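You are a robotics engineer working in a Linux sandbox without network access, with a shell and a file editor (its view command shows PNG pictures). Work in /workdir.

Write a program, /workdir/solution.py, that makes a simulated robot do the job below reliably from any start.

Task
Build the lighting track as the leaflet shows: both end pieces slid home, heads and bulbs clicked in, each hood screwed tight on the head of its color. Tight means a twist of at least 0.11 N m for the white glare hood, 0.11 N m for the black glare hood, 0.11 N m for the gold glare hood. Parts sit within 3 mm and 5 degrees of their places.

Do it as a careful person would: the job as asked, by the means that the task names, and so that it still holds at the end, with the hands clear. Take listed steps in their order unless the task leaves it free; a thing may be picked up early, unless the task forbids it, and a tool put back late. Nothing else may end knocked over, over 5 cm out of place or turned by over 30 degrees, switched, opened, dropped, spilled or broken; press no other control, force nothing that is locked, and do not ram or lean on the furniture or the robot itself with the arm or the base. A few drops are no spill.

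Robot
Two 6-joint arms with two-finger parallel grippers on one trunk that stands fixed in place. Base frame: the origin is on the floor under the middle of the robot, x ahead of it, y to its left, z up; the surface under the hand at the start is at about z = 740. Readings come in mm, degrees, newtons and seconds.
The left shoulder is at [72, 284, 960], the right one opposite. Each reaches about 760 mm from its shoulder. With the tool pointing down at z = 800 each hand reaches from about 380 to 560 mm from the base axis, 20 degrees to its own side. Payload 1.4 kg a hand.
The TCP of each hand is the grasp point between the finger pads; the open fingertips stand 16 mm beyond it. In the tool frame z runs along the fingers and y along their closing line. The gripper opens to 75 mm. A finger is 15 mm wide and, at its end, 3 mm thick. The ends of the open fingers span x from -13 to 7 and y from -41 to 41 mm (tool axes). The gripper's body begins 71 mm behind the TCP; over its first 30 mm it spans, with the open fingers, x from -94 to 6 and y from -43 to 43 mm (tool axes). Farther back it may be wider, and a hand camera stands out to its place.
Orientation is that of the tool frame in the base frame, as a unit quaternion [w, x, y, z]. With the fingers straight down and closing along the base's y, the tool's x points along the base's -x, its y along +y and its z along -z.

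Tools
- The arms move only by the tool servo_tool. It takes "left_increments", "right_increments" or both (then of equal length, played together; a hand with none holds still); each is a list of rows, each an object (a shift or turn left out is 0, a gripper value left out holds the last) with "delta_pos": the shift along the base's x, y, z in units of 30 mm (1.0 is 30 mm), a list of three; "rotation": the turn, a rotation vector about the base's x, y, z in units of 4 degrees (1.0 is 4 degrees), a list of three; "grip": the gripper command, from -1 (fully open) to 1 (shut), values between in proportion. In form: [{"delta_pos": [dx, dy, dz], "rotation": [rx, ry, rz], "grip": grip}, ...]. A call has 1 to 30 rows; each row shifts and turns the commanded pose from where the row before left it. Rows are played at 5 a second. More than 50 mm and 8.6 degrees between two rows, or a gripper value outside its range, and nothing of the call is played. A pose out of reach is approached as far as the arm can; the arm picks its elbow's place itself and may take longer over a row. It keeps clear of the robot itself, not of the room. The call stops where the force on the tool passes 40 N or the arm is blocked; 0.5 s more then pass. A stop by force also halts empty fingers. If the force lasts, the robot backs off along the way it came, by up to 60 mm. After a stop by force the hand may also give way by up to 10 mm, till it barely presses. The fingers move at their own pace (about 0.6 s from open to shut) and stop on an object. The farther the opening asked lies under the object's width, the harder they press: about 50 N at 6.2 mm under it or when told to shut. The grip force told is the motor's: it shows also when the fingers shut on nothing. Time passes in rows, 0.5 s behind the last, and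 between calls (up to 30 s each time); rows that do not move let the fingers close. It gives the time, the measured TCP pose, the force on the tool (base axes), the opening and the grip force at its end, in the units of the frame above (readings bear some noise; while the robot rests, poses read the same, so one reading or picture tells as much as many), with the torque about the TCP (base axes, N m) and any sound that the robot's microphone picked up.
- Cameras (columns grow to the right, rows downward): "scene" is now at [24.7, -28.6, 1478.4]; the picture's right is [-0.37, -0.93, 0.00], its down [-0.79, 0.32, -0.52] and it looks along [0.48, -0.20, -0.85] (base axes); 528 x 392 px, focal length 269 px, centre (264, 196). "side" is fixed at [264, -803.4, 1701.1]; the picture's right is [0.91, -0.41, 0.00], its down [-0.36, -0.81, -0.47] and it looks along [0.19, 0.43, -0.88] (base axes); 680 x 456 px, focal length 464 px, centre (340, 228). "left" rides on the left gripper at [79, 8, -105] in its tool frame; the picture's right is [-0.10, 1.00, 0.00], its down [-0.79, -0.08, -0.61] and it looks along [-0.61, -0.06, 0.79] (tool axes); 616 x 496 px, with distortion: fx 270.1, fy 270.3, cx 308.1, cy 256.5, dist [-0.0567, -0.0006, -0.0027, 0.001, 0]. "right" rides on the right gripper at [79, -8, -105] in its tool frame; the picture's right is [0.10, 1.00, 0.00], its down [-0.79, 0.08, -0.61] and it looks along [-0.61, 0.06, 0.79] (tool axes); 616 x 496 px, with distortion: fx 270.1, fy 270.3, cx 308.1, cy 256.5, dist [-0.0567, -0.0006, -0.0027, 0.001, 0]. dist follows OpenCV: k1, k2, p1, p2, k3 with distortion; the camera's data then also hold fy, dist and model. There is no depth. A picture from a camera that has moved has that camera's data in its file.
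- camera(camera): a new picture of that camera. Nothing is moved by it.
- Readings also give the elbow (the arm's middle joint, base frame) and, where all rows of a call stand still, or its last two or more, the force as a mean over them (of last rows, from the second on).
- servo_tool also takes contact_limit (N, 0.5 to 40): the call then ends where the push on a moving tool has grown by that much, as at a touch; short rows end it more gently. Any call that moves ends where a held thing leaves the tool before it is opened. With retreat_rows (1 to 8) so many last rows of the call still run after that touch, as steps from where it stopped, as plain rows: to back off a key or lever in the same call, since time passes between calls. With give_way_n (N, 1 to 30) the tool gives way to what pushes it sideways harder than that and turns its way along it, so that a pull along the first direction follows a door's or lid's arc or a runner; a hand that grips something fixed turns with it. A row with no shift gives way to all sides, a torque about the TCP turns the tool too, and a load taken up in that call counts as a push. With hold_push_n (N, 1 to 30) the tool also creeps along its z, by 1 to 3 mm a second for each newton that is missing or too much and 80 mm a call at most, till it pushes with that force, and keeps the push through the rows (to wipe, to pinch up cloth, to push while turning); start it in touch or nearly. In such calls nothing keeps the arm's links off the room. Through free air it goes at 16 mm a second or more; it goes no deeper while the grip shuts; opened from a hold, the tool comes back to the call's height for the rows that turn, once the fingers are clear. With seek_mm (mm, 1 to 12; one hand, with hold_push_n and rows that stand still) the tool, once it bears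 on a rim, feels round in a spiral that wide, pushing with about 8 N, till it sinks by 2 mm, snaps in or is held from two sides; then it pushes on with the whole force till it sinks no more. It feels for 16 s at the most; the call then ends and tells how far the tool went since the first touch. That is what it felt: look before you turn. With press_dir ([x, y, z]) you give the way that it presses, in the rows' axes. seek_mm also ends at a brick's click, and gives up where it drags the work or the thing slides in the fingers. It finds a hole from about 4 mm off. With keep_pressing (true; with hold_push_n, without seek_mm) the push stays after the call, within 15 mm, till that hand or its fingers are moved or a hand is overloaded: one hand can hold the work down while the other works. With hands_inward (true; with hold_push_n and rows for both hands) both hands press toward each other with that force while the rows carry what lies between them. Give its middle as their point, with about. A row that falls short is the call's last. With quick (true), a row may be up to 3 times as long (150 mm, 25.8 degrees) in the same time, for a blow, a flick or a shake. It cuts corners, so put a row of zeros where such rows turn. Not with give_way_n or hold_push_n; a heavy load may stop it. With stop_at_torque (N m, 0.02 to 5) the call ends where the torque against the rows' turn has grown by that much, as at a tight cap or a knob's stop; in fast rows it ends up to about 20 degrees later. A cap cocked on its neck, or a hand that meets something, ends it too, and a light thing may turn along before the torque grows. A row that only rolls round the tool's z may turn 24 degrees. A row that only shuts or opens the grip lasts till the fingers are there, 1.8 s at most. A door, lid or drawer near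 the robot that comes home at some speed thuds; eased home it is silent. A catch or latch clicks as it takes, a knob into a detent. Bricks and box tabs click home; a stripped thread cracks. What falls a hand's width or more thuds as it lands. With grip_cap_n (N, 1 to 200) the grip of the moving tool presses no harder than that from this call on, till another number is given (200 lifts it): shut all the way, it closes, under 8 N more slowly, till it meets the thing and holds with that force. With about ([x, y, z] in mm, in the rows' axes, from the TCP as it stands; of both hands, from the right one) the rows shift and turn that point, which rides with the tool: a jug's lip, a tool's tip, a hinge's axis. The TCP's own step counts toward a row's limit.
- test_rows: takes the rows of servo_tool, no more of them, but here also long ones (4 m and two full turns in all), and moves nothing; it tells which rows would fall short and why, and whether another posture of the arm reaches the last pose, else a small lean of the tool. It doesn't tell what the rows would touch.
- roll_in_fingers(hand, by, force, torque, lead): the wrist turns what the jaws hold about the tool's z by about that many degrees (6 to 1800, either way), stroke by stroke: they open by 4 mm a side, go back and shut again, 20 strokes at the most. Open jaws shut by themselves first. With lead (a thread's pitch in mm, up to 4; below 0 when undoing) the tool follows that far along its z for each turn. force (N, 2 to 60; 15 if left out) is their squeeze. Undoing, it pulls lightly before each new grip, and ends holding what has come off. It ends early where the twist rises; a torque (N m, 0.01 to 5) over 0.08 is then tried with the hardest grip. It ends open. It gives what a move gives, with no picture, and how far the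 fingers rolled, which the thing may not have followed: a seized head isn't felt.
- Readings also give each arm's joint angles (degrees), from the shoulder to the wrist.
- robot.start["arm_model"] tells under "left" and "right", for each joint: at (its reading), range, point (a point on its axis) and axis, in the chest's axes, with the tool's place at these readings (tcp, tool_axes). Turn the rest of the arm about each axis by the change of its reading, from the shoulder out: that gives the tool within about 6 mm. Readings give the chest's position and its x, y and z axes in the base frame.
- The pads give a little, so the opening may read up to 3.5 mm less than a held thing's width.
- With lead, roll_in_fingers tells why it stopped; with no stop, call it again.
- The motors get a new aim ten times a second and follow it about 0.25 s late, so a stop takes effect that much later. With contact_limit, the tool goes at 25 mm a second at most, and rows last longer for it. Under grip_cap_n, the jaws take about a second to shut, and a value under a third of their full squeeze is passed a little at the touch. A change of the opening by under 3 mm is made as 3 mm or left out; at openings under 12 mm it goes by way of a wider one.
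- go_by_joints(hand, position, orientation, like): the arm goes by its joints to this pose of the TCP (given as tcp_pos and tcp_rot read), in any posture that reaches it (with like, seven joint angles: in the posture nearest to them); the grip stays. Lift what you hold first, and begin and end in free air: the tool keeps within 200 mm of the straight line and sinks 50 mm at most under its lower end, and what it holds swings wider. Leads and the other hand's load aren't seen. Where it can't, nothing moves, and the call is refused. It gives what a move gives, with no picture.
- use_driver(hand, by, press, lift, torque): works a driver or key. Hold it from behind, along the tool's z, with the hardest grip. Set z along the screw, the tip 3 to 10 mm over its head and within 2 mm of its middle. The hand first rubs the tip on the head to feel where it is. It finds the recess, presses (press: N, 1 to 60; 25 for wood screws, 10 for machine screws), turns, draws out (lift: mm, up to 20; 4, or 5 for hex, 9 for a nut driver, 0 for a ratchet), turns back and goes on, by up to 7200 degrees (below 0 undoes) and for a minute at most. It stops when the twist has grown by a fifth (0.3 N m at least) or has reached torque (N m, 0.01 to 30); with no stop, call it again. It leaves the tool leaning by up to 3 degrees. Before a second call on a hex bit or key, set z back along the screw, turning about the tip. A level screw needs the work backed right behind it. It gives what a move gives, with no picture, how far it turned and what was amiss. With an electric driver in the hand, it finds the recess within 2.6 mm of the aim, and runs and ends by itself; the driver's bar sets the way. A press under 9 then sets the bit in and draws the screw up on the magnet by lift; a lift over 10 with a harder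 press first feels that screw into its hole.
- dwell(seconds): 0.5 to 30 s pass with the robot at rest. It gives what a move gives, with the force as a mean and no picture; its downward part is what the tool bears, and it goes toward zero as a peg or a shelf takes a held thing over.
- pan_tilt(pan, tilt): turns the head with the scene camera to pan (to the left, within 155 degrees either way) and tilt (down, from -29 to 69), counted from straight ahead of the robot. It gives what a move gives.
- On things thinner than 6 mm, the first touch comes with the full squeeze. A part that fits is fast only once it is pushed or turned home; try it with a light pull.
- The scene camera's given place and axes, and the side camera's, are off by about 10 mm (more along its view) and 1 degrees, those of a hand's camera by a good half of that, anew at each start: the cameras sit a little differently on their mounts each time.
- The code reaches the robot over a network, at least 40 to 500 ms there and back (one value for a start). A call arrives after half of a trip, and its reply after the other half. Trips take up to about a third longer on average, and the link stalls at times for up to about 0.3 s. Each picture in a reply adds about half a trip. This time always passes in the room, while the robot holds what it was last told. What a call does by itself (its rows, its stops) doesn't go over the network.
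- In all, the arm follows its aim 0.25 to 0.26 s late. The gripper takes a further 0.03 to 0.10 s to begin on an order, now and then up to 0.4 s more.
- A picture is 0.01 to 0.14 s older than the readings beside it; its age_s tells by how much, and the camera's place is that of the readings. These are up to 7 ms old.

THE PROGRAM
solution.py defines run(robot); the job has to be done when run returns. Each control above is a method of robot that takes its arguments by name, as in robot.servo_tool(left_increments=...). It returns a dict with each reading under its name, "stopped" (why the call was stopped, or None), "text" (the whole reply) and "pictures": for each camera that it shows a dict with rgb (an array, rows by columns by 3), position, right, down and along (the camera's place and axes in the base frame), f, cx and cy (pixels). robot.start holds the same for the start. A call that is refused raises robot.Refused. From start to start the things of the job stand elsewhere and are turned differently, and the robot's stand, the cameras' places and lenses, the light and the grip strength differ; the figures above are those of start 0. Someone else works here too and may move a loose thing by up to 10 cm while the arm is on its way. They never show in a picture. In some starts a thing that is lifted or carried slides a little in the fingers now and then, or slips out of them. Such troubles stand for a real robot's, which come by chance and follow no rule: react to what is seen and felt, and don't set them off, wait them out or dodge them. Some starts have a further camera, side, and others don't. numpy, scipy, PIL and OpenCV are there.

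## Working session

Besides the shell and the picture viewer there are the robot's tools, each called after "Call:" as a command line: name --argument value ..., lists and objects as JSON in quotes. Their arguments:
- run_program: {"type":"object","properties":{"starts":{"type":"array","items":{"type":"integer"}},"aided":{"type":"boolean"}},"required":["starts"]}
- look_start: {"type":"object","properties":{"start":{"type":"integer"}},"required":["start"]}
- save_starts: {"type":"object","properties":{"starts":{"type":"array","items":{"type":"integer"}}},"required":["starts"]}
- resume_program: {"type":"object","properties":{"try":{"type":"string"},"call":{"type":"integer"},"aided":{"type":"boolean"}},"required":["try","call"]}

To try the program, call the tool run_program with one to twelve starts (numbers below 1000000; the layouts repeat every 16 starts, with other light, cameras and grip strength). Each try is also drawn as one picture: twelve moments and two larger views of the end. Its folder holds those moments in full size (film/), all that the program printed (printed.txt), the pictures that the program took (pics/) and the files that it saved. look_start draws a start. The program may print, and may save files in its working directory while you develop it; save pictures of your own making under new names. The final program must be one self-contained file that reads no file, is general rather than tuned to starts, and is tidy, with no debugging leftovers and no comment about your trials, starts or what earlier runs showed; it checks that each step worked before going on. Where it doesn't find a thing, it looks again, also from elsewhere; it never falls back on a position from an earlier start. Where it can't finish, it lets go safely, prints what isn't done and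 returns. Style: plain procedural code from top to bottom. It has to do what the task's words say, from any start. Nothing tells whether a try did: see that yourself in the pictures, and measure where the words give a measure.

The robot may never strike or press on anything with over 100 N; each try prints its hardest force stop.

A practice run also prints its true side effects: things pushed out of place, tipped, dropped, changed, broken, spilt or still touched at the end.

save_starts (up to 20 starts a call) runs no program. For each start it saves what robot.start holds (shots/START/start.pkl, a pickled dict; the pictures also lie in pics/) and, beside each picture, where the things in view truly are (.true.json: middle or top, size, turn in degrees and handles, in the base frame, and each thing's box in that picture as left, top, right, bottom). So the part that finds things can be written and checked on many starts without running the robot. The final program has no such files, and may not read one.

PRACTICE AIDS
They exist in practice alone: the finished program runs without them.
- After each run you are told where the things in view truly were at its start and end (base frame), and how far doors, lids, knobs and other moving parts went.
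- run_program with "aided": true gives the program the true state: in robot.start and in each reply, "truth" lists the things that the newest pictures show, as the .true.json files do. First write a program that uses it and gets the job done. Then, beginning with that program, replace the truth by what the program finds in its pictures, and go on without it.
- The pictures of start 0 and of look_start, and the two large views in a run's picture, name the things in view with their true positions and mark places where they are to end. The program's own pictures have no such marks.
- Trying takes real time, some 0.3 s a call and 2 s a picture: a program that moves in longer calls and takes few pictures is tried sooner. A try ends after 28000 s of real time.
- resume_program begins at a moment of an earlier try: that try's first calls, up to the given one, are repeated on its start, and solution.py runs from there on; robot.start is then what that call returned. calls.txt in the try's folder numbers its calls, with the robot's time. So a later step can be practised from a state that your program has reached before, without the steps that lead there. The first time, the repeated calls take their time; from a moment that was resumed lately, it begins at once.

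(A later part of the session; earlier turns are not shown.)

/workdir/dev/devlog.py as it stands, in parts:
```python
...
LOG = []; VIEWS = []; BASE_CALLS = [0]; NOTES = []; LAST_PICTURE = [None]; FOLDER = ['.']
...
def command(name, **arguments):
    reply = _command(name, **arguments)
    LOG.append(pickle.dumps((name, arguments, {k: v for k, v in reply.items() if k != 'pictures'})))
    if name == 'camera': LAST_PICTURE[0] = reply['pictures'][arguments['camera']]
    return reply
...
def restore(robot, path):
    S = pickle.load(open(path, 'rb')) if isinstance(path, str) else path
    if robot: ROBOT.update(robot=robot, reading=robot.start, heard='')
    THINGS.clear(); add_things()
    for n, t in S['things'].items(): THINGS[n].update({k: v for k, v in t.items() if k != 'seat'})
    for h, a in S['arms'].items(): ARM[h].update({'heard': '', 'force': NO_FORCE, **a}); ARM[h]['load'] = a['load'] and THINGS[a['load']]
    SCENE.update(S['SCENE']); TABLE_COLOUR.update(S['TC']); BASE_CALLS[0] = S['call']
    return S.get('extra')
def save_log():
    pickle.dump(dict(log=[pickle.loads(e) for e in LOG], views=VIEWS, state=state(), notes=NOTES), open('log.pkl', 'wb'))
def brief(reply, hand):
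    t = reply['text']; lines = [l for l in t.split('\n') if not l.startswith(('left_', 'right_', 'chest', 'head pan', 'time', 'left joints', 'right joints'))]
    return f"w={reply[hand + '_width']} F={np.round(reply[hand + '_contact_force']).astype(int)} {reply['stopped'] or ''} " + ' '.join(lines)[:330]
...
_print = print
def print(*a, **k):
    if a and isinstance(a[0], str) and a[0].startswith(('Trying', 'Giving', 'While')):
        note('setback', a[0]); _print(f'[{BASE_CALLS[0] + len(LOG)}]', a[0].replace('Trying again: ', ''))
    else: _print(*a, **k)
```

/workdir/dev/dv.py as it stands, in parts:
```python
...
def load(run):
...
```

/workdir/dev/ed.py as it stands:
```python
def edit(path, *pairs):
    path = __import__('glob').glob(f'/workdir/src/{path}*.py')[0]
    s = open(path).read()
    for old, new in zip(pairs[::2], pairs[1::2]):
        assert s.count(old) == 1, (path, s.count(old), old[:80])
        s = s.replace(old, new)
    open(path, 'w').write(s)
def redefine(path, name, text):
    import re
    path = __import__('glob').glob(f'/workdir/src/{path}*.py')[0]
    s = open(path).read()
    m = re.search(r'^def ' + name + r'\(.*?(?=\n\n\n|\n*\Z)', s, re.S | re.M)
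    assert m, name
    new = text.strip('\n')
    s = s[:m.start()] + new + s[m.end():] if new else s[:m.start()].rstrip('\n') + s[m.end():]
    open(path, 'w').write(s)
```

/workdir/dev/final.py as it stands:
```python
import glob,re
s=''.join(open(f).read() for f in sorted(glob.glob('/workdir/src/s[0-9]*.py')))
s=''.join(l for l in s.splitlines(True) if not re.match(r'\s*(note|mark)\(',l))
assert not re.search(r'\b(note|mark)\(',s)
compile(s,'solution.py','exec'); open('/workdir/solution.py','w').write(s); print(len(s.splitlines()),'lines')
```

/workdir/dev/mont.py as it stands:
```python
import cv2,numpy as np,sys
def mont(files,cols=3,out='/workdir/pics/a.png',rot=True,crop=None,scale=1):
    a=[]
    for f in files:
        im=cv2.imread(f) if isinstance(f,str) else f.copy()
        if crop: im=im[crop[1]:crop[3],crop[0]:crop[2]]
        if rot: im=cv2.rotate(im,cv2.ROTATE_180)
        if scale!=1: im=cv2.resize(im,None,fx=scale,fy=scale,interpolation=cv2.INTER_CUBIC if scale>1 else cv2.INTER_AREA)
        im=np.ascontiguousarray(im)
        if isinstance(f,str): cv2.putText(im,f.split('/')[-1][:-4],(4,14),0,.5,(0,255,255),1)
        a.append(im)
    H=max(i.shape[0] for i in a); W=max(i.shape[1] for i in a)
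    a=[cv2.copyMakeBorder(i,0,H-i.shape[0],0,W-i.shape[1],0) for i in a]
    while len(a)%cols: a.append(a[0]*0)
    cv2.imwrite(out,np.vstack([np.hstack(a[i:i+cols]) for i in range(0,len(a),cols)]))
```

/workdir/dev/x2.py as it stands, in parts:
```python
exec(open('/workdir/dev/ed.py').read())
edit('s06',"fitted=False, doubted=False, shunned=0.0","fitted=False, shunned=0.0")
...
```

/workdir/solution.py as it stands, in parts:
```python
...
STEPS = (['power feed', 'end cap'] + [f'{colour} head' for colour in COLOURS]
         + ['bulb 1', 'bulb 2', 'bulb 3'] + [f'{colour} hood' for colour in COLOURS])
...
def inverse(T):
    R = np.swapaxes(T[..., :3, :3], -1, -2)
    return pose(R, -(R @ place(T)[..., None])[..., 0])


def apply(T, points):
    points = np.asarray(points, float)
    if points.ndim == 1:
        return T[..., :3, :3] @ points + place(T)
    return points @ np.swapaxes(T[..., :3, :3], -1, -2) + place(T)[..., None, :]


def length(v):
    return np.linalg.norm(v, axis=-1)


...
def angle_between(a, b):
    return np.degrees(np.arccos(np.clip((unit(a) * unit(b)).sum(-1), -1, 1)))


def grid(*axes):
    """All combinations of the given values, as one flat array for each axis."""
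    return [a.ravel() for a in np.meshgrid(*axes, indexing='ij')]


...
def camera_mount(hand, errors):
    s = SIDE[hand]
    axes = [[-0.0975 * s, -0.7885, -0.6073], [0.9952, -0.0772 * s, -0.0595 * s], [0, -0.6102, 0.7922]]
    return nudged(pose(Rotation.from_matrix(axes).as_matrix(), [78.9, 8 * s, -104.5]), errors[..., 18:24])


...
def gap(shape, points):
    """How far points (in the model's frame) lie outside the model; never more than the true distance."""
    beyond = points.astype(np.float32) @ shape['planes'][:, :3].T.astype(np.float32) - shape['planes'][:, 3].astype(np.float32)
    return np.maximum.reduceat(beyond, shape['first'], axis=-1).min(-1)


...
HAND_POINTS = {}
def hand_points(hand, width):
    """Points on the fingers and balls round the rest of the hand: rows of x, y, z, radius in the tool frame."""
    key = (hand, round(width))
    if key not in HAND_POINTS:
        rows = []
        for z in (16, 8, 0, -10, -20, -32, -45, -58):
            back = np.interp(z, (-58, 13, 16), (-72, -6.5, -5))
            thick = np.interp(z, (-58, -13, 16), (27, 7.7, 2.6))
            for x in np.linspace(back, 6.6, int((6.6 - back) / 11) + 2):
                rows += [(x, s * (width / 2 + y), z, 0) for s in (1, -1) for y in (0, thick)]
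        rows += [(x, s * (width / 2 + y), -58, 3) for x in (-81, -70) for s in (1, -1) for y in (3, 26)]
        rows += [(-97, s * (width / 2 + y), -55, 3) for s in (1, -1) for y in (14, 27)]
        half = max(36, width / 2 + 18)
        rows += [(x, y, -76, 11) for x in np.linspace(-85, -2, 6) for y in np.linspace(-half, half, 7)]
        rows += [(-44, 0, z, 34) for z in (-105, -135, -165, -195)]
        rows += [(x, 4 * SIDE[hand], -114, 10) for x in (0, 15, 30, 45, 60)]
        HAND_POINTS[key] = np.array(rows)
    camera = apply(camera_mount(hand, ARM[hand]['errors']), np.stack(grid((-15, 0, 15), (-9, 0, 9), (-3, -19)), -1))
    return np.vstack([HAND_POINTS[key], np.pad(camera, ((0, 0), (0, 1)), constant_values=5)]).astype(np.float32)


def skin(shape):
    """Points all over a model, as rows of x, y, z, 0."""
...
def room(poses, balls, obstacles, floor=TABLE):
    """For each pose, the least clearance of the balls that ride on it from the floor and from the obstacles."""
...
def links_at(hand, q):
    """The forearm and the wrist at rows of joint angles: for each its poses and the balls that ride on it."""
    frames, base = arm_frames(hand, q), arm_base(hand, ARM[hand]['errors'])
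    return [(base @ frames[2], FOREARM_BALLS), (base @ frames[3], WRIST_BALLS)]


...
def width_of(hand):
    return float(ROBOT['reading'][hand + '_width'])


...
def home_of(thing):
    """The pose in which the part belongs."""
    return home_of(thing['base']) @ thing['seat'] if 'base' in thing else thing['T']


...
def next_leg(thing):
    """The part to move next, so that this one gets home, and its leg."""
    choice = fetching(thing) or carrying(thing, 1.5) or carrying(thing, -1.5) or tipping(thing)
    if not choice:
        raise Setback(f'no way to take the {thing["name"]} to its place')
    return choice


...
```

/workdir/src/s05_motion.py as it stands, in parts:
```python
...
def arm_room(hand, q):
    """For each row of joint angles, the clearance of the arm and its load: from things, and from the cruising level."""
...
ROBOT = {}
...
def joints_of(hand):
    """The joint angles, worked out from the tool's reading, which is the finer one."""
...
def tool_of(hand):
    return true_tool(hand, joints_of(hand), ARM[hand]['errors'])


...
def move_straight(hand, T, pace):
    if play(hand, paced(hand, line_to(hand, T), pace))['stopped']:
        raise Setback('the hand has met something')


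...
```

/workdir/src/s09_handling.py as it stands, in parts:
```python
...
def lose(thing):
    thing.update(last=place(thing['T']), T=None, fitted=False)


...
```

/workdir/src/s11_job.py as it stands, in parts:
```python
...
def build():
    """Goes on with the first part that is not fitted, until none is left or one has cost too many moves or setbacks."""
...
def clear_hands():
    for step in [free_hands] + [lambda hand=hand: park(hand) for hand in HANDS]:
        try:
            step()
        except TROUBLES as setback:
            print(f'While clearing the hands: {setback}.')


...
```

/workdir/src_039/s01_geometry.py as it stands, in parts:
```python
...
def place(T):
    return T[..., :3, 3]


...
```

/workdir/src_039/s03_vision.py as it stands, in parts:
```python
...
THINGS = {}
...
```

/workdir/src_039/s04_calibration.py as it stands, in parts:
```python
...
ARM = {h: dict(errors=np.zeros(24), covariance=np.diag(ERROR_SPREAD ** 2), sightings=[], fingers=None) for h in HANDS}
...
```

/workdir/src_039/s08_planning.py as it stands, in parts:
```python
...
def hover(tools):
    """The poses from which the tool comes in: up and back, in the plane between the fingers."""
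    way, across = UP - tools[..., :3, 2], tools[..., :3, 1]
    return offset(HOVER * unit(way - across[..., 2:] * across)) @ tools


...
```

```bash
cd /workdir; ls runs/039_start129; cat > dev/e16.py <<'E'
class Done(BaseException): pass
_advance = advance
def advance(thing):
    if THINGS['bulb 2']['fitted'] and THINGS['black head']['fitted']: raise Done()
    _print(f'[{BASE_CALLS[0] + len(LOG)}] advance', thing['name'], repr(ROBOT['heard']))
    try:
        _advance(thing)
    except Setback:
        raise
    except Exception:
        import traceback
        _print('BUG', traceback.format_exc()[-900:]); raise Done()
def run(robot):
    restore(robot, '/workdir/dev/s129b.pkl'); ARM['left']['parked'] = True
    r = robot.start
    _print('t', r['time'], brief(r, 'right'), r['right_ft_torque'])
    try:
        r = command('dwell', seconds=0.5); _print(brief(r, 'right'))
        _print('room', arm_room('right', joints_of('right')[None]), place(tool_of('right')))
        command('camera', camera='scene')
        try: command('camera', camera='side')
        except Setback: pass
        if r['time'] > 697:
            move_straight('right', hover(tool_of('right')), 10); _print('heard', repr(ROBOT['heard']), brief(ROBOT['reading'], 'right'))
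            lose(THINGS['bulb 2'])
        build()
    except Done:
        pass
    except Setback as e:
        _print('gave up', e)
    finally:
        save_log()
        for n in NOTES:
            if n[1] in ('leg', 'back', 'seat', 'inspect'): _print(n[0], *[np.round(x, 2 if isinstance(x, float) else 0) if isinstance(x, (float, np.ndarray)) else x for x in n[1:]])
    clear_hands()
E
grep -n "def hover" -A8 src/s08_planning.py; dev/build.sh devlog.py e16.py
```

```text
calls.txt
film
film.png
pics
printed.txt
solution.py
62:def hover(tools):
63-    """The poses from which the tool comes in: up and back, in the plane between the fingers."""
64-    way, across = UP - tools[..., :3, 2], tools[..., :3, 1]
65-    return offset(HOVER * unit(way - across[..., 2:] * across)) @ tools
66-
67-
68-def stance_costs(hand, tools, opening, obstacles, way=(), need=1.5):
69-    """How awkward each stance is, with the hover over it and the given shifts from it; inf where it can't be taken."""
70-    lean = angle_between(tools[:, :3, 2], np.negative(UP))
2623 solution.py
```

Call:
resume_program --try "039_start129" --call 346 --aided true

```text
start 129: the program ran to its end; ended at 933 s after 133 calls; force stops 0; side effects: none; picture: runs/040_start129/film.png
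truly, at the start (base frame, mm): power feed middle [322.0, -56.0, 753.0], turned -88.0 degrees; end cap middle [418.0, -23.0, 753.0], turned 97.0 degrees; white track head middle [408.0, 287.0, 766.0], turned -125.0 degrees; black track head middle [659.0, 369.0, 769.0], turned 97.0 degrees; gold track head middle [555.0, 242.0, 766.0], turned 166.0 degrees; spot bulb middle [726.0, -80.0, 765.0], turned -11.0 degrees; spot bulb middle [662.0, -201.0, 765.0], turned -144.0 degrees; spot bulb middle [611.0, -23.0, 765.0], turned 30.0 degrees; white glare hood middle [562.0, -448.0, 763.0], turned 1.0 degrees; black glare hood middle [596.0, -563.0, 763.0], turned -160.0 degrees; gold glare hood middle [440.0, -459.0, 763.0], turned -157.0 degrees
truly, at the end (base frame, mm): power feed middle [511.0, 130.0, 765.0], turned -90.0 degrees; end cap middle [512.0, -273.0, 765.0], turned -90.0 degrees; white track head middle [511.0, 30.0, 806.0], turned 90.0 degrees; black track head middle [511.0, -80.0, 806.0], turned 90.0 degrees; gold track head middle [510.0, -190.0, 806.0], turned 90.0 degrees; spot bulb middle [511.0, -80.0, 844.0], turned -74.0 degrees; spot bulb middle [662.0, -201.0, 765.0], turned -144.0 degrees; spot bulb middle [511.0, 30.0, 844.0], turned 29.0 degrees; white glare hood middle [562.0, -448.0, 763.0], turned 1.0 degrees; black glare hood middle [596.0, -563.0, 763.0], turned -160.0 degrees; gold glare hood middle [440.0, -459.0, 763.0], turned -157.0 degrees
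t 693.1 w=65.5 F=[-3 -2 20]   [-0.18, 2.95, 0.17]
w=65.5 F=[-3 -2 18]  
room [[11.7 29.3]] [680.4 -86.9 859.3]
[3] advance bulb 2 ''
[12] the hand has met something.
[12] advance bulb 2 'pop'
[23] the black head has come out of the track.
[23] advance black head ''
[32] the bulb 2 is not where it was.
[32] advance black head ''
[55] advance black head ''
[89] advance bulb 2 'snap'
5 back [ 9. 14.  2.  8. 14. -0.  8. 14.  3.]
6 leg bulb 2 right 4.46 False 67 55.0
9 inspect bulb 2 0.63 0.61 [-8. -1. -3.  0. -0. -0.]
11 inspect bulb 2 0.62 0.9 [-1.  5. -4.  1.  3.  0.]
14 back [19. 14. 15. 16. 12. 12. 13. 11.]
17 seat 0.69 194.0 [-1. -0.  1. -0.  1. -0.]
19 seat 0.24 264.0 [ 1. -1.  7.  0. -5.  1.]
21 seat 0.23 284.0 [-1. -0. -1. -0.  2. -0.]
23 seat 0.83 269.0 [-1.  0.  1.  0. -1.  0.]
25 seat 0.23 285.0 [-1. -1. -1. -1.  2. -1.]
29 leg bulb 2 right 13.15 True 67 52.49
32 inspect bulb 2 0.19 -0.31 [ 6. -7.  7. -1. -1.  0.]
37 leg black head right 8.86 True 75.0 41.0
40 inspect black head 0.82 0.93 [-1.  1.  0. -0. -0.  0.]
42 inspect black head 0.76 0.93 [ 0.  1.  0. -0. -0.  0.]
45 back [24. 10. 20. 21. 19. 20. 20. 18.]
53 back [3. 3. 3. 3. 3. 3. 3. 3. 3.]
55 inspect black head 0.76 0.93 [11. -4. -5. -0. -1. -5.]
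55 leg black head right 1.42 False 75.0 29.0
58 inspect black head 0.89 0.92 [-1.  0. -0. -0. -0.  0.]
60 inspect black head 0.82 0.92 [ 1. -1.  0. -0. -0. -0.]
63 back [34. 34. 33. 30. 30. 29. 26. 26. 26.]
87 back [7. 7. 7. 7. 7. 7. 7. 7. 7.]
89 seat 0.75 290.0 [-1.  0.  0.  0. -1. -0.]
89 leg bulb 2 right 5.35 False 67 55.0
92 inspect bulb 2 0.77 0.41 [-2.  1. -0. -0. -0.  0.]
94 inspect bulb 2 0.63 -0.35 [ 1. -1.  0. -0.  1.  0.]
99 back [14. 16. 11. 11. 11.  9.  8.  8.  7.]
129 back [8. 8. 8. 8. 8. 8. 8. 8. 8.]
131 seat 0.96 143.0 [-0. -0. -1. -0. -0.  0.]
```

```bash
cd /workdir; ls runs/040_start129 runs/040_start129/pics | head -40; cat runs/040_start129/calls.txt | head -20
```

```text
runs/040_start129:
calls.txt
ck_blackhead_lined.pkl
ck_bulb2_lined.pkl
film
film.png
log.pkl
pics
printed.txt
solution.py
views.bin

runs/040_start129/pics:
392_scene.json
392_scene.png
393_side.json
393_side.png
399_right.json
399_right.png
401_right.json
401_right.png
407_right.json
407_right.png
409_right.json
409_right.png
411_right.json
411_right.png
413_right.json
413_right.png
416_right.json
416_right.png
418_right.json
418_right.png
420_right.json
420_right.png
423_right.json
423_right.png
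426_right.json
426_right.png
428_right.json
1 0.1 s camera
2 0.2 s camera
3 3.9 s servo_tool
4 7.8 s servo_tool
5 8.9 s pan_tilt
6 8.9 s camera
7 15.7 s servo_tool
8 15.8 s camera
9 20.0 s servo_tool
10 20.0 s camera
11 27.5 s servo_tool
12 29.0 s servo_tool
13 29.1 s camera
14 32.3 s servo_tool
15 32.3 s camera
16 35.6 s servo_tool
17 35.6 s camera
18 39.0 s servo_tool
19 39.0 s camera
20 42.3 s servo_tool
```

```bash
cd /workdir; cp solution_039.py solution.py; cat > dev/t118.py <<'E'
exec(open('/workdir/dev/lib.py').read())
D=pickle.load(open('/workdir/runs/040_start129/log.pkl','rb')); L=D['log']
restore(None,'/workdir/dev/s129b.pkl')
head=THINGS['black head']
for c in range(0,13):
    r=L[c][2]
    if 'right_tcp_pos' not in r: continue
    ROBOT['reading']=r; T=tool_of('right'); B=hand_points('right',width_of('right'))
    g=gap(head['model'],apply(inverse(head['T'])@T,B[:,:3]))-B[:,3]; i=g.argmin()
    links=[float(room(*l,[head])[0].round()) for l in links_at('right',joints_of('right')[None])]
    print(c+1,L[c][0],place(T),r['right_contact_force'],r['right_ft_torque'],r.get('heard'),g[i].round(1),B[i],links)
ROBOT['reading']=L[0][2]; T=tool_of('right')
P=apply(inverse(T)@head['T'],skin(head['model'])[:,:3]); C=camera_mount('right',ARM['right']['errors'])
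top=P[np.argsort(-apply(head['T'],skin(head['model'])[:,:3])[:,2])[:200]]
print('head top in tool',top.min(0),top.max(0)); Q=apply(inverse(C),top); print('in camera',Q.min(0),Q.max(0)); print(C)
near=P[length(P-place(C)).argsort()[:5]]; print(near, apply(inverse(C),near))
im=cv2.imread('/workdir/runs/040_start129/pics/393_side.png'); j=json.load(open('/workdir/runs/040_start129/pics/393_side.json'))
d=np.array([520,-80,850])-np.array(j['position']); u=j['cx']+j['f']*(d@j['right'])/(d@j['along']); v=j['cy']+j['f']*(d@j['down'])/(d@j['along'])
a=cv2.resize(im[int(v)-60:int(v)+60,int(u)-70:int(u)+70],None,fx=5,fy=5,interpolation=cv2.INTER_CUBIC)
im=cv2.imread('/workdir/runs/040_start129/pics/392_scene.png'); j=json.load(open('/workdir/runs/040_start129/pics/392_scene.json'))
d=np.array([520,-80,850])-np.array(j['position']); u=j['cx']+j['f']*(d@j['right'])/(d@j['along']); v=j['cy']+j['f']*(d@j['down'])/(d@j['along'])
b=cv2.resize(im[int(v)-60:int(v)+60,int(u)-70:int(u)+70],None,fx=5,fy=5,interpolation=cv2.INTER_CUBIC)
cv2.imwrite('/workdir/dev/contact.png',np.hstack([a,b]))
E
OMP_NUM_THREADS=1 python -c "import json; exec(open('dev/t118.py').read())"
```

```text
1 dwell [680.36 -86.91 859.25] [-2.8, -1.8, 17.9] [-0.2, 2.88, 0.18] None 11.7 [  83.81    4.39 -116.12    5.  ] [40.0, 40.0]
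4 servo_tool [680.9 -86.1 859.3] [-0.6, -0.3, 18.6] [-0.22, 3.02, 0.25] None 12.3 [  83.81    4.39 -116.12    5.  ] [40.0, 40.0]
5 servo_tool [681.6  -86.27 865.73] [1.5, 0.4, 3.8] [0.0, 0.84, 0.06] None 13.0 [  83.81    4.39 -116.12    5.  ] [40.0, 40.0]
6 servo_tool [652.98 -84.19 888.55] [9.6, 3.2, -1.1] [0.03, 0.01, 0.08] None 10.6 [  97.96    2.96 -105.1     5.  ] [40.0, 40.0]
7 servo_tool [652.13 -85.3  887.43] [3.4, 1.2, -1.6] [0.01, -0.08, 0.02] None 10.5 [  97.96    2.96 -105.1     5.  ] [40.0, 40.0]
8 servo_tool [678.3  -84.36 857.74] [0.2, -0.4, 22.8] [-0.31, 3.92, 0.24] None 9.7 [  83.81    4.39 -116.12    5.  ] [40.0, 40.0]
10 servo_tool [723.67 -84.24 852.27] [13.5, -5.6, 9.3] [-0.29, 0.47, 0.72] pop 59.7 [  83.81    4.39 -116.12    5.  ] [40.0, 40.0]
12 servo_tool [742.58 -83.32 819.84] [5.7, 0.6, -0.4] [0.01, 0.02, 0.12] None 53.3 [ -44.    0. -195.   34.] [40.0, 40.0]
13 servo_tool [744.53 -81.97 823.11] [-1.1, -2.7, -0.5] [0.04, -0.18, 0.17] None 54.0 [ -44.    0. -195.   34.] [40.0, 40.0]
head top in tool [  98.2   -27.51 -172.1 ] [ 159.58   30.54 -107.23]
in camera [-13.35 -34.08 -95.74] [ 46.84  11.   -36.05]
[[  0.1   -0.79  -0.61  77.81]
 [  1.     0.08   0.06 -10.12]
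 [  0.    -0.61   0.79 -95.62]
 [  0.     0.     0.     1.  ]]
[[ 103.28   -4.63 -123.3 ]
 [ 102.97    4.43 -122.92]
 [ 105.13  -13.09 -125.99]
 [ 110.7     1.45 -117.56]
 [ 111.99   -9.65 -119.37]] [[  7.94  -2.63 -37.08]
 [ 16.93  -1.9  -36.05]
 [ -0.31  -3.11 -40.84]
 [ 14.73 -11.51 -36.7 ]
 [  3.82 -12.29 -39.58]]
```

View /workdir/dev/contact.png

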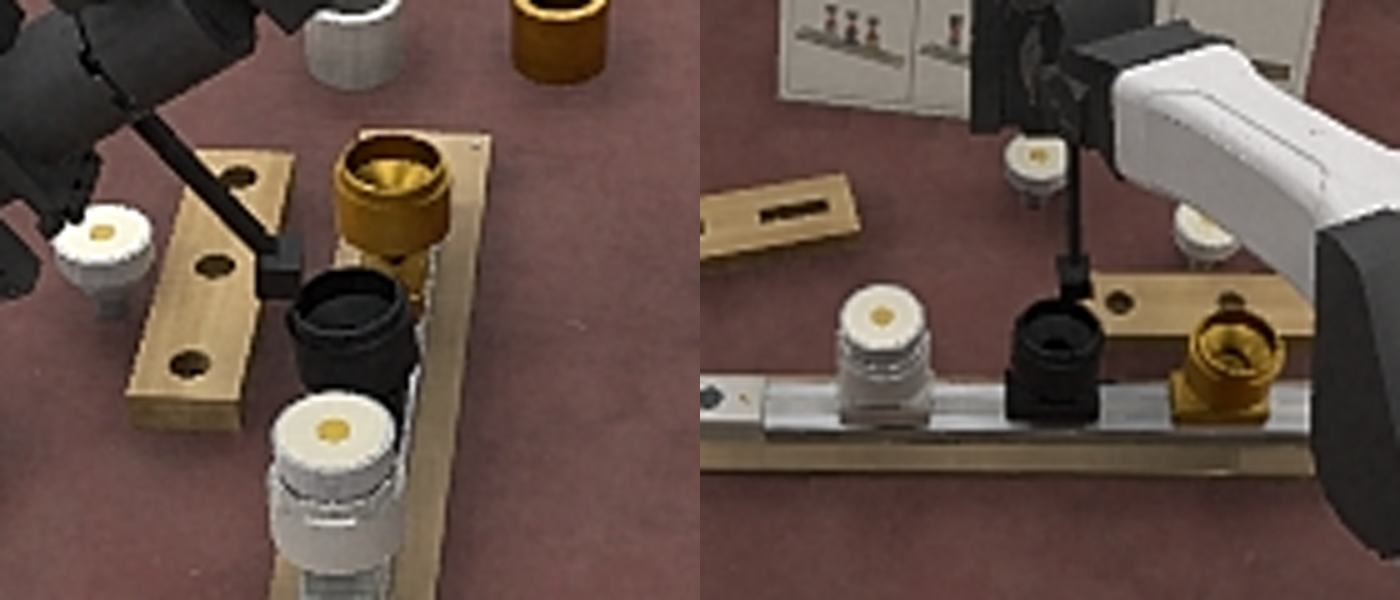

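```bash
cd /workdir; grep -n "def camera_mount" -A8 src/s0*.py; python - <<'E'
exec(open('/workdir/dev/ed.py').read())
edit('s05', """        HAND_POINTS[key] = np.array(rows)
""", """        housing = apply(camera_mount(hand, 0 * ARM[hand]['errors']), np.stack(grid((-15, 0, 15), (-9, 0, 9), (-16, -28)), -1))
        HAND_POINTS[key] = np.array(rows + [(*point, 5) for point in housing])
""")
E
cat > dev/t119.py <<'E'
exec(open('/workdir/dev/lib.py').read())
import time
D=pickle.load(open('/workdir/runs/040_start129/log.pkl','rb')); L=D['log']
restore(None,'/workdir/dev/s129b.pkl')
for c in (0,4,5,7):
    ROBOT['reading']=L[c][2]; print(c+1, arm_room('right',joints_of('right')[None])[0,0].round(1), L[c][2]['right_contact_force'])
ROBOT['reading']=L[4][2]
for n in STEPS[6:]:
    t0=time.time(); part,leg=next_leg(THINGS[n]); T=part['T']@leg['grasp']
    print(n, part['name'],leg['hand'],round(leg['cost'],2),'step' in leg,leg.get('rest') is not None,angle_between(T[:3,2],[0,0,-1]).round(), T[:3,0].round(1), round(time.time()-t0,1))
    THINGS[n].update(T=home_of(THINGS[n]),fitted=True)
E
OMP_NUM_THREADS=1 python dev/t119.py; rm -rf src_041; cp -r src src_041; python dev/final.py; python dev/unused.py | grep -v Setback; cp solution.py solution_041.py; grep -n "note(\|mark(\|open(\|pickle" solution.py | head; wc -l solution.py
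```

```text
src/s01_geometry.py:213:def camera_mount(hand, errors):
src/s01_geometry.py-214-    s = SIDE[hand]
src/s01_geometry.py-215-    axes = [[-0.0975 * s, -0.7885, -0.6073], [0.9952, -0.0772 * s, -0.0595 * s], [0, -0.6102, 0.7922]]
src/s01_geometry.py-216-    return nudged(pose(Rotation.from_matrix(axes).as_matrix(), [78.9, 8 * s, -104.5]), errors[..., 18:24])
src/s01_geometry.py-217-
src/s01_geometry.py-218-
src/s01_geometry.py-219-def joint_margin(q):
src/s01_geometry.py-220-    """How far the joints are from their limits; a nearly stretched elbow counts by the reach that is left."""
src/s01_geometry.py-221-    reach_left = stretch(JOINT_LOW[2]) - stretch(np.maximum(q[..., 2], JOINT_LOW[2]))
1 -4.0 [-2.8, -1.8, 17.9]
5 -2.1 [1.5, 0.4, 3.8]
6 10.6 [9.6, 3.2, -1.1]
8 -6.0 [0.2, -0.4, 22.8]
bulb 2 bulb 2 right 5.3 False False 55.0 [-0.5 -0.3 -0.8] 0.3
bulb 3 bulb 3 right 0.96 False False 30.0 [-0.8 -0.2 -0.5] 0.5
white hood white hood right 2.01 False False 35.0 [-0.4 -0.7 -0.6] 0.7
black hood black hood right 0.89 False False 30.0 [-0.6  0.6 -0.5] 0.3
gold hood gold hood right 0.1 False False 10.0 [-0.   1.  -0.2] 1.0
2499 lines
unused top: ['run']
dups: []
167
294:def slot_mark(x, y, half_x, half_y, z, tone):
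300:def disc_mark(r, z, tone, x=0.0, facing=1):
326:                     [slot_mark(0, k * SLOT_PITCH, 6.9, 25.3, TRACK_TOP, 'black') for k in (-1, 0, 1)])
329:                     [slot_mark(95 * k, 0, 26.35, 7.25, 11, 'any') for k in (-1, 0, 1)])
332:                     [disc_mark(10.4, 11, 'any', 80 * k) for k in (-1, 0, 1)])
338:                     [disc_mark(8.9, 13.2, 'any', -15.6), disc_mark(3, 13.3, 'any', 8.1)])
344:                      lathe([(24.9, 36.1), (24.9, 44.5)], colour)], [disc_mark(22.8, 44.5, 'any' if colour == 'white' else colour)])
348:                     [disc_mark(22.5, 25.4, 'white'), disc_mark(6.9, 25.6, 'gold')])
349:    return model([lathe([(29, -23), (29, 23)], colour)], [disc_mark(22.2, 23, 'any'), disc_mark(25, -23, 'any', facing=-1)])
2499 solution.py
```

Call:
run_program --starts '[134,135,136,137,138,139,140,141,144,145]'

```text
start 134: the program ran to its end; ended at 1759 s after 902 calls; force stops 2, the hardest at 40 N; side effects: none; picture: runs/041_start134/film.png
truly, at the start (base frame, mm): power feed middle [373.0, 376.0, 753.0], turned 123.0 degrees; end cap middle [271.0, -23.0, 753.0], turned 153.0 degrees; white track head middle [636.0, -50.0, 766.0], turned 11.0 degrees; black track head middle [384.0, 261.0, 766.0], turned 7.0 degrees; gold track head middle [409.0, 459.0, 766.0], turned 115.0 degrees; spot bulb middle [640.0, -320.0, 765.0], turned 12.0 degrees; spot bulb middle [621.0, -225.0, 759.0], turned -93.0 degrees; spot bulb middle [440.0, -554.0, 765.0], turned 130.0 degrees; white glare hood middle [587.0, -511.0, 763.0], turned 169.0 degrees; black glare hood middle [306.0, -291.0, 763.0], turned 40.0 degrees; gold glare hood middle [405.0, -367.0, 763.0], turned -25.0 degrees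; head block middle [561.0, 240.0, 751.0], turned -90.0 degrees; bulb block middle [558.0, -165.0, 751.0], turned -90.0 degrees
truly, at the end (base frame, mm): power feed middle [461.0, 180.0, 765.0], turned -90.0 degrees; end cap middle [461.0, -223.0, 765.0], turned -90.0 degrees; white track head middle [461.0, 80.0, 806.0], turned 89.0 degrees; black track head middle [461.0, -30.0, 806.0], turned 89.0 degrees; gold track head middle [461.0, -140.0, 806.0], turned 89.0 degrees; spot bulb middle [460.0, -30.0, 844.0], turned 57.0 degrees; spot bulb middle [461.0, 81.0, 844.0], turned -66.0 degrees; spot bulb middle [461.0, -140.0, 844.0], turned 144.0 degrees; white glare hood middle [461.0, 81.0, 865.0], turned -133.0 degrees; black glare hood middle [460.0, -30.0, 865.0], turned -139.0 degrees; gold glare hood middle [461.0, -140.0, 865.0], turned 94.0 degrees
Trying again: the end cap is not fast in its place.
Trying again: the end cap sits badly in the fingers.
Trying again: the hand has met something.
Trying again: the hand has met something.
Trying again: the end cap is not where it was.
The lighting track is built.

start 135: the program ran to its end; ended at 1870 s after 925 calls; force stops 0; side effects: none; picture: runs/041_start135/film.png
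truly, at the start (base frame, mm): power feed middle [286.0, 363.0, 753.0], turned -108.0 degrees; end cap middle [245.0, -81.0, 753.0], turned 90.0 degrees; white track head middle [534.0, 306.0, 772.0], turned 49.0 degrees; black track head middle [475.0, 451.0, 780.0], turned 158.0 degrees; gold track head middle [509.0, 658.0, 769.0], turned 173.0 degrees; spot bulb middle [553.0, -74.0, 765.0], turned 106.0 degrees; spot bulb middle [367.0, 287.0, 765.0], turned -61.0 degrees; spot bulb middle [304.0, 117.0, 765.0], turned -80.0 degrees; white glare hood middle [646.0, -75.0, 763.0], turned 69.0 degrees; black glare hood middle [634.0, -278.0, 763.0], turned -85.0 degrees; gold glare hood middle [545.0, -202.0, 763.0], turned 120.0 degrees; head block middle [561.0, 490.0, 751.0], turned -90.0 degrees
truly, at the end (base frame, mm): power feed middle [460.0, 430.0, 765.0], turned -90.0 degrees; end cap middle [461.0, 27.0, 765.0], turned -90.0 degrees; white track head middle [461.0, 330.0, 806.0], turned 89.0 degrees; black track head middle [461.0, 220.0, 806.0], turned 89.0 degrees; gold track head middle [461.0, 110.0, 806.0], turned 89.0 degrees; spot bulb middle [461.0, 110.0, 844.0], turned 59.0 degrees; spot bulb middle [462.0, 330.0, 844.0], turned -123.0 degrees; spot bulb middle [461.0, 220.0, 844.0], turned -172.0 degrees; white glare hood middle [462.0, 330.0, 865.0], turned 159.0 degrees; black glare hood middle [461.0, 220.0, 865.0], turned 2.0 degrees; gold glare hood middle [462.0, 110.0, 865.0], turned -77.0 degrees
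The lighting track is built.

start 136: the program ran to its end; ended at 2385 s after 995 calls; force stops 0; side effects: none; picture: runs/041_start136/film.png
truly, at the start (base frame, mm): power feed middle [387.0, 462.0, 753.0], turned 83.0 degrees; end cap middle [745.0, -94.0, 753.0], turned -12.0 degrees; white track head middle [469.0, 198.0, 766.0], turned 40.0 degrees; black track head middle [465.0, 335.0, 766.0], turned -24.0 degrees; gold track head middle [546.0, 287.0, 777.0], turned 89.0 degrees; spot bulb middle [513.0, -185.0, 765.0], turned 167.0 degrees; spot bulb middle [507.0, 63.0, 765.0], turned -32.0 degrees; spot bulb middle [776.0, -358.0, 765.0], turned -143.0 degrees; white glare hood middle [457.0, -340.0, 763.0], turned 117.0 degrees; black glare hood middle [700.0, 57.0, 763.0], turned 5.0 degrees; gold glare hood middle [515.0, -478.0, 763.0], turned -146.0 degrees
truly, at the end (base frame, mm): power feed middle [561.0, 230.0, 765.0], turned -90.0 degrees; end cap middle [561.0, -173.0, 765.0], turned -90.0 degrees; white track head middle [561.0, 130.0, 806.0], turned 89.0 degrees; black track head middle [562.0, 20.0, 806.0], turned 89.0 degrees; gold track head middle [562.0, -90.0, 806.0], turned 89.0 degrees; spot bulb middle [562.0, 20.0, 844.0], turned -120.0 degrees; spot bulb middle [560.0, 130.0, 844.0], turned -78.0 degrees; spot bulb middle [562.0, -90.0, 844.0], turned 170.0 degrees; white glare hood middle [560.0, 130.0, 865.0], turned -122.0 degrees; black glare hood middle [563.0, 20.0, 865.0], turned 14.0 degrees; gold glare hood middle [562.0, -90.0, 865.0], turned -134.0 degrees
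Trying again: the black hood does not come down to its thread.
Trying again: the black hood is not where it was.
The lighting track is built.

start 137: the program ran to its end; ended at 1530 s after 819 calls; force stops 0; side effects: none; picture: runs/041_start137/film.png
truly, at the start (base frame, mm): power feed middle [499.0, 796.0, 753.0], turned -18.0 degrees; end cap middle [510.0, 41.0, 753.0], turned -141.0 degrees; white track head middle [525.0, 424.0, 766.0], turned -112.0 degrees; black track head middle [613.0, 592.0, 766.0], turned -36.0 degrees; gold track head middle [310.0, 738.0, 766.0], turned -86.0 degrees; spot bulb middle [300.0, 515.0, 765.0], turned 57.0 degrees; spot bulb middle [256.0, 268.0, 765.0], turned -22.0 degrees; spot bulb middle [594.0, 331.0, 765.0], turned -109.0 degrees; white glare hood middle [606.0, 184.0, 763.0], turned -58.0 degrees; black glare hood middle [238.0, 166.0, 763.0], turned -36.0 degrees; gold glare hood middle [534.0, -130.0, 763.0], turned 76.0 degrees; head block middle [522.0, 607.0, 751.0], turned -87.0 degrees
truly, at the end (base frame, mm): power feed middle [411.0, 580.0, 765.0], turned -90.0 degrees; end cap middle [411.0, 177.0, 765.0], turned -90.0 degrees; white track head middle [411.0, 480.0, 806.0], turned 89.0 degrees; black track head middle [411.0, 370.0, 806.0], turned 89.0 degrees; gold track head middle [411.0, 260.0, 806.0], turned 89.0 degrees; spot bulb middle [411.0, 480.0, 844.0], turned 145.0 degrees; spot bulb middle [411.0, 260.0, 844.0], turned 67.0 degrees; spot bulb middle [410.0, 370.0, 844.0], turned -155.0 degrees; white glare hood middle [411.0, 480.0, 865.0], turned 0.0 degrees; black glare hood middle [410.0, 370.0, 865.0], turned -94.0 degrees; gold glare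 hood middle [411.0, 260.0, 865.0], turned -180.0 degrees
The lighting track is built.

start 138: the program ran to its end; ended at 1520 s after 812 calls; force stops 0; side effects: none; picture: runs/041_start138/film.png
truly, at the start (base frame, mm): power feed middle [220.0, 436.0, 753.0], turned 8.0 degrees; end cap middle [356.0, -64.0, 753.0], turned -49.0 degrees; white track head middle [330.0, 218.0, 766.0], turned -150.0 degrees; black track head middle [595.0, 501.0, 766.0], turned -21.0 degrees; gold track head middle [353.0, 705.0, 766.0], turned -137.0 degrees; spot bulb middle [597.0, 220.0, 765.0], turned -138.0 degrees; spot bulb middle [502.0, 358.0, 765.0], turned -91.0 degrees; spot bulb middle [213.0, 185.0, 765.0], turned -154.0 degrees; white glare hood middle [532.0, -187.0, 763.0], turned 55.0 degrees; black glare hood middle [607.0, -69.0, 763.0], turned 66.0 degrees; gold glare hood middle [342.0, -214.0, 763.0], turned 120.0 degrees; bulb block middle [540.0, 206.0, 751.0], turned -87.0 degrees; head block middle [511.0, 540.0, 751.0], turned -90.0 degrees
truly, at the end (base frame, mm): power feed middle [411.0, 480.0, 765.0], turned -90.0 degrees; end cap middle [411.0, 77.0, 765.0], turned -90.0 degrees; white track head middle [412.0, 380.0, 806.0], turned 89.0 degrees; black track head middle [412.0, 270.0, 806.0], turned 89.0 degrees; gold track head middle [411.0, 160.0, 806.0], turned 89.0 degrees; spot bulb middle [413.0, 270.0, 844.0], turned 173.0 degrees; spot bulb middle [413.0, 380.0, 844.0], turned 178.0 degrees; spot bulb middle [411.0, 160.0, 844.0], turned -97.0 degrees; white glare hood middle [413.0, 380.0, 865.0], turned 148.0 degrees; black glare hood middle [413.0, 270.0, 865.0], turned 169.0 degrees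; gold glare hood middle [411.0, 160.0, 865.0], turned 179.0 degrees; head block middle [511.0, 540.0, 751.0], turned -90.0 degrees
Trying again: the bulb 2 cannot be taken as planned.
The lighting track is built.

start 139: the program ran to its end; ended at 1737 s after 867 calls; force stops 0; side effects: none; picture: runs/041_start139/film.png
truly, at the start (base frame, mm): power feed middle [343.0, 453.0, 753.0], turned 21.0 degrees; end cap middle [334.0, 12.0, 753.0], turned 113.0 degrees; white track head middle [697.0, 156.0, 766.0], turned -151.0 degrees; black track head middle [422.0, 212.0, 766.0], turned -65.0 degrees; gold track head middle [496.0, 419.0, 766.0], turned -36.0 degrees; spot bulb middle [590.0, 91.0, 765.0], turned 170.0 degrees; spot bulb middle [388.0, -231.0, 765.0], turned 13.0 degrees; spot bulb middle [730.0, -225.0, 765.0], turned 12.0 degrees; white glare hood middle [561.0, -279.0, 763.0], turned 55.0 degrees; black glare hood middle [706.0, -83.0, 763.0], turned 124.0 degrees; gold glare hood middle [466.0, -403.0, 763.0], turned -89.0 degrees; head block middle [624.0, 281.0, 751.0], turned -94.0 degrees
truly, at the end (base frame, mm): power feed middle [511.0, 280.0, 765.0], turned -90.0 degrees; end cap middle [512.0, -123.0, 765.0], turned -90.0 degrees; white track head middle [511.0, 180.0, 806.0], turned 89.0 degrees; black track head middle [511.0, 70.0, 806.0], turned 89.0 degrees; gold track head middle [511.0, -39.0, 806.0], turned 89.0 degrees; spot bulb middle [512.0, 180.0, 844.0], turned 125.0 degrees; spot bulb middle [511.0, -39.0, 844.0], turned -48.0 degrees; spot bulb middle [510.0, 70.0, 844.0], turned 56.0 degrees; white glare hood middle [512.0, 180.0, 865.0], turned 70.0 degrees; black glare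 hood middle [510.0, 70.0, 865.0], turned -162.0 degrees; gold glare hood middle [511.0, -39.0, 865.0], turned 60.0 degrees
Trying again: the white head is not where it was.
The lighting track is built.

start 140: the program ran to its end; ended at 1458 s after 782 calls; force stops 0; side effects: none; picture: runs/041_start140/film.png
truly, at the start (base frame, mm): power feed middle [227.0, 446.0, 753.0], turned -47.0 degrees; end cap middle [292.0, -231.0, 753.0], turned -80.0 degrees; white track head middle [438.0, 550.0, 766.0], turned 123.0 degrees; black track head middle [348.0, 363.0, 768.0], turned -17.0 degrees; gold track head middle [331.0, 217.0, 767.0], turned -44.0 degrees; spot bulb middle [579.0, 118.0, 765.0], turned 83.0 degrees; spot bulb middle [585.0, 370.0, 765.0], turned -108.0 degrees; spot bulb middle [554.0, -175.0, 765.0], turned 54.0 degrees; white glare hood middle [652.0, -179.0, 763.0], turned -4.0 degrees; black glare hood middle [600.0, -35.0, 763.0], turned 14.0 degrees; gold glare hood middle [381.0, -246.0, 763.0], turned 177.0 degrees; head block middle [498.0, 365.0, 751.0], turned -88.0 degrees; bulb block middle [508.0, 35.0, 751.0], turned -90.0 degrees
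truly, at the end (base frame, mm): power feed middle [411.0, 380.0, 765.0], turned -90.0 degrees; end cap middle [411.0, -23.0, 765.0], turned -90.0 degrees; white track head middle [411.0, 280.0, 806.0], turned 89.0 degrees; black track head middle [411.0, 169.0, 806.0], turned 89.0 degrees; gold track head middle [410.0, 61.0, 806.0], turned 89.0 degrees; spot bulb middle [412.0, 169.0, 844.0], turned -53.0 degrees; spot bulb middle [411.0, 280.0, 844.0], turned 85.0 degrees; spot bulb middle [410.0, 61.0, 844.0], turned 8.0 degrees; white glare hood middle [411.0, 280.0, 865.0], turned -116.0 degrees; black glare hood middle [412.0, 169.0, 866.0], turned 87.0 degrees; gold glare hood middle [410.0, 61.0, 866.0], turned -49.0 degrees
The lighting track is built.

start 141: the program ran to its end; ended at 1634 s after 855 calls; force stops 0; side effects: none; picture: runs/041_start141/film.png
truly, at the start (base frame, mm): power feed middle [463.0, 522.0, 753.0], turned -53.0 degrees; end cap middle [260.0, -162.0, 753.0], turned -37.0 degrees; white track head middle [539.0, 115.0, 771.0], turned 34.0 degrees; black track head middle [644.0, 222.0, 766.0], turned 20.0 degrees; gold track head middle [468.0, 422.0, 766.0], turned -158.0 degrees; spot bulb middle [330.0, 242.0, 765.0], turned 68.0 degrees; spot bulb middle [645.0, -24.0, 765.0], turned -57.0 degrees; spot bulb middle [642.0, -118.0, 765.0], turned 152.0 degrees; white glare hood middle [714.0, -256.0, 763.0], turned 26.0 degrees; black glare hood middle [509.0, -504.0, 763.0], turned 38.0 degrees; gold glare hood middle [308.0, -420.0, 763.0], turned -117.0 degrees; head block middle [561.0, 290.0, 751.0], turned -90.0 degrees
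truly, at the end (base frame, mm): power feed middle [461.0, 230.0, 765.0], turned -90.0 degrees; end cap middle [461.0, -173.0, 765.0], turned -90.0 degrees; white track head middle [461.0, 130.0, 806.0], turned 89.0 degrees; black track head middle [461.0, 20.0, 806.0], turned 89.0 degrees; gold track head middle [462.0, -89.0, 806.0], turned 89.0 degrees; spot bulb middle [462.0, 131.0, 844.0], turned -129.0 degrees; spot bulb middle [461.0, 20.0, 844.0], turned -14.0 degrees; spot bulb middle [462.0, -89.0, 844.0], turned -149.0 degrees; white glare hood middle [462.0, 131.0, 865.0], turned 84.0 degrees; black glare hood middle [461.0, 20.0, 865.0], turned 83.0 degrees; gold glare hood middle [462.0, -89.0, 866.0], turned 13.0 degrees
Trying again: the power feed is not where it was.
Trying again: the black hood is not where it was.
The lighting track is built.

start 144: the program ran to its end; ended at 1771 s after 866 calls; force stops 0; side effects: none; picture: runs/041_start144/film.png
truly, at the start (base frame, mm): power feed middle [280.0, -79.0, 753.0], turned 136.0 degrees; end cap middle [605.0, -658.0, 753.0], turned 122.0 degrees; white track head middle [379.0, -250.0, 766.0], turned -128.0 degrees; black track head middle [663.0, -86.0, 766.0], turned -49.0 degrees; gold track head middle [554.0, 172.0, 769.0], turned 137.0 degrees; spot bulb middle [570.0, -255.0, 765.0], turned 7.0 degrees; spot bulb middle [699.0, -237.0, 765.0], turned 111.0 degrees; spot bulb middle [325.0, -575.0, 765.0], turned 64.0 degrees; white glare hood middle [511.0, -670.0, 763.0], turned -12.0 degrees; black glare hood middle [666.0, -425.0, 763.0], turned -151.0 degrees; gold glare hood middle [285.0, -682.0, 763.0], turned -23.0 degrees; head block middle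 [554.0, -10.0, 751.0], turned -93.0 degrees
truly, at the end (base frame, mm): power feed middle [461.0, -70.0, 765.0], turned -90.0 degrees; end cap middle [461.0, -473.0, 765.0], turned -90.0 degrees; white track head middle [461.0, -169.0, 806.0], turned 89.0 degrees; black track head middle [462.0, -280.0, 806.0], turned 89.0 degrees; gold track head middle [461.0, -389.0, 806.0], turned 89.0 degrees; spot bulb middle [462.0, -280.0, 844.0], turned 21.0 degrees; spot bulb middle [461.0, -169.0, 844.0], turned -160.0 degrees; spot bulb middle [461.0, -389.0, 844.0], turned 148.0 degrees; white glare hood middle [461.0, -169.0, 865.0], turned 121.0 degrees; black glare hood middle [462.0, -280.0, 865.0], turned -92.0 degrees; gold glare hood middle [461.0, -389.0, 865.0], turned 81.0 degrees
Trying again: the end cap is not where it was.
Trying again: the end cap cannot be taken as planned.
Trying again: the end cap cannot be taken as planned.
The lighting track is built.

start 145: the program ran to its end; ended at 1663 s after 844 calls; force stops 0; side effects: none; picture: runs/041_start145/film.png
truly, at the start (base frame, mm): power feed middle [322.0, -56.0, 753.0], turned -88.0 degrees; end cap middle [418.0, -24.0, 753.0], turned 97.0 degrees; white track head middle [408.0, 287.0, 766.0], turned -125.0 degrees; black track head middle [660.0, 369.0, 769.0], turned 97.0 degrees; gold track head middle [555.0, 242.0, 766.0], turned 166.0 degrees; spot bulb middle [726.0, -80.0, 765.0], turned -12.0 degrees; spot bulb middle [662.0, -202.0, 765.0], turned -144.0 degrees; spot bulb middle [611.0, -23.0, 765.0], turned 30.0 degrees; white glare hood middle [562.0, -448.0, 763.0], turned 1.0 degrees; black glare hood middle [596.0, -563.0, 763.0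], turned -160.0 degrees; gold glare hood middle [440.0, -460.0, 763.0], turned -157.0 degrees; bulb block middle [608.0, -215.0, 751.0], turned -90.0 degrees
truly, at the end (base frame, mm): power feed middle [511.0, 130.0, 765.0], turned -90.0 degrees; end cap middle [511.0, -273.0, 765.0], turned -90.0 degrees; white track head middle [511.0, 30.0, 806.0], turned 89.0 degrees; black track head middle [511.0, -80.0, 806.0], turned 89.0 degrees; gold track head middle [511.0, -190.0, 806.0], turned 89.0 degrees; spot bulb middle [512.0, -80.0, 844.0], turned -73.0 degrees; spot bulb middle [511.0, -190.0, 844.0], turned 154.0 degrees; spot bulb middle [512.0, 30.0, 844.0], turned 28.0 degrees; white glare hood middle [512.0, 30.0, 865.0], turned 0.0 degrees; black glare hood middle [512.0, -80.0, 865.0], turned -41.0 degrees; gold glare hood middle [511.0, -190.0, 865.0], turned -115.0 degrees
Trying again: the black head is not where it was.
The lighting track is built.
```

```bash
cd /workdir; cmp solution.py solution_041.py && cmp solution.py runs/041_start134/solution.py && echo "tested build in place"; grep -n -i "stop\|force" runs/041_start134/calls.txt | head; ls runs/041_start134/film; python - <<'E'
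import cv2, numpy as np, glob
print(cv2.imread('/workdir/runs/041_start134/film.png').shape)
E
```

```text
tested build in place
00_0s.png
01_54s.png
02_97s.png
03_181s.png
04_285s.png
05_394s.png
06_611s.png
07_830s.png
08_1026s.png
09_1265s.png
10_1482s.png
11_1759s.png
(1000, 1280, 3)
```

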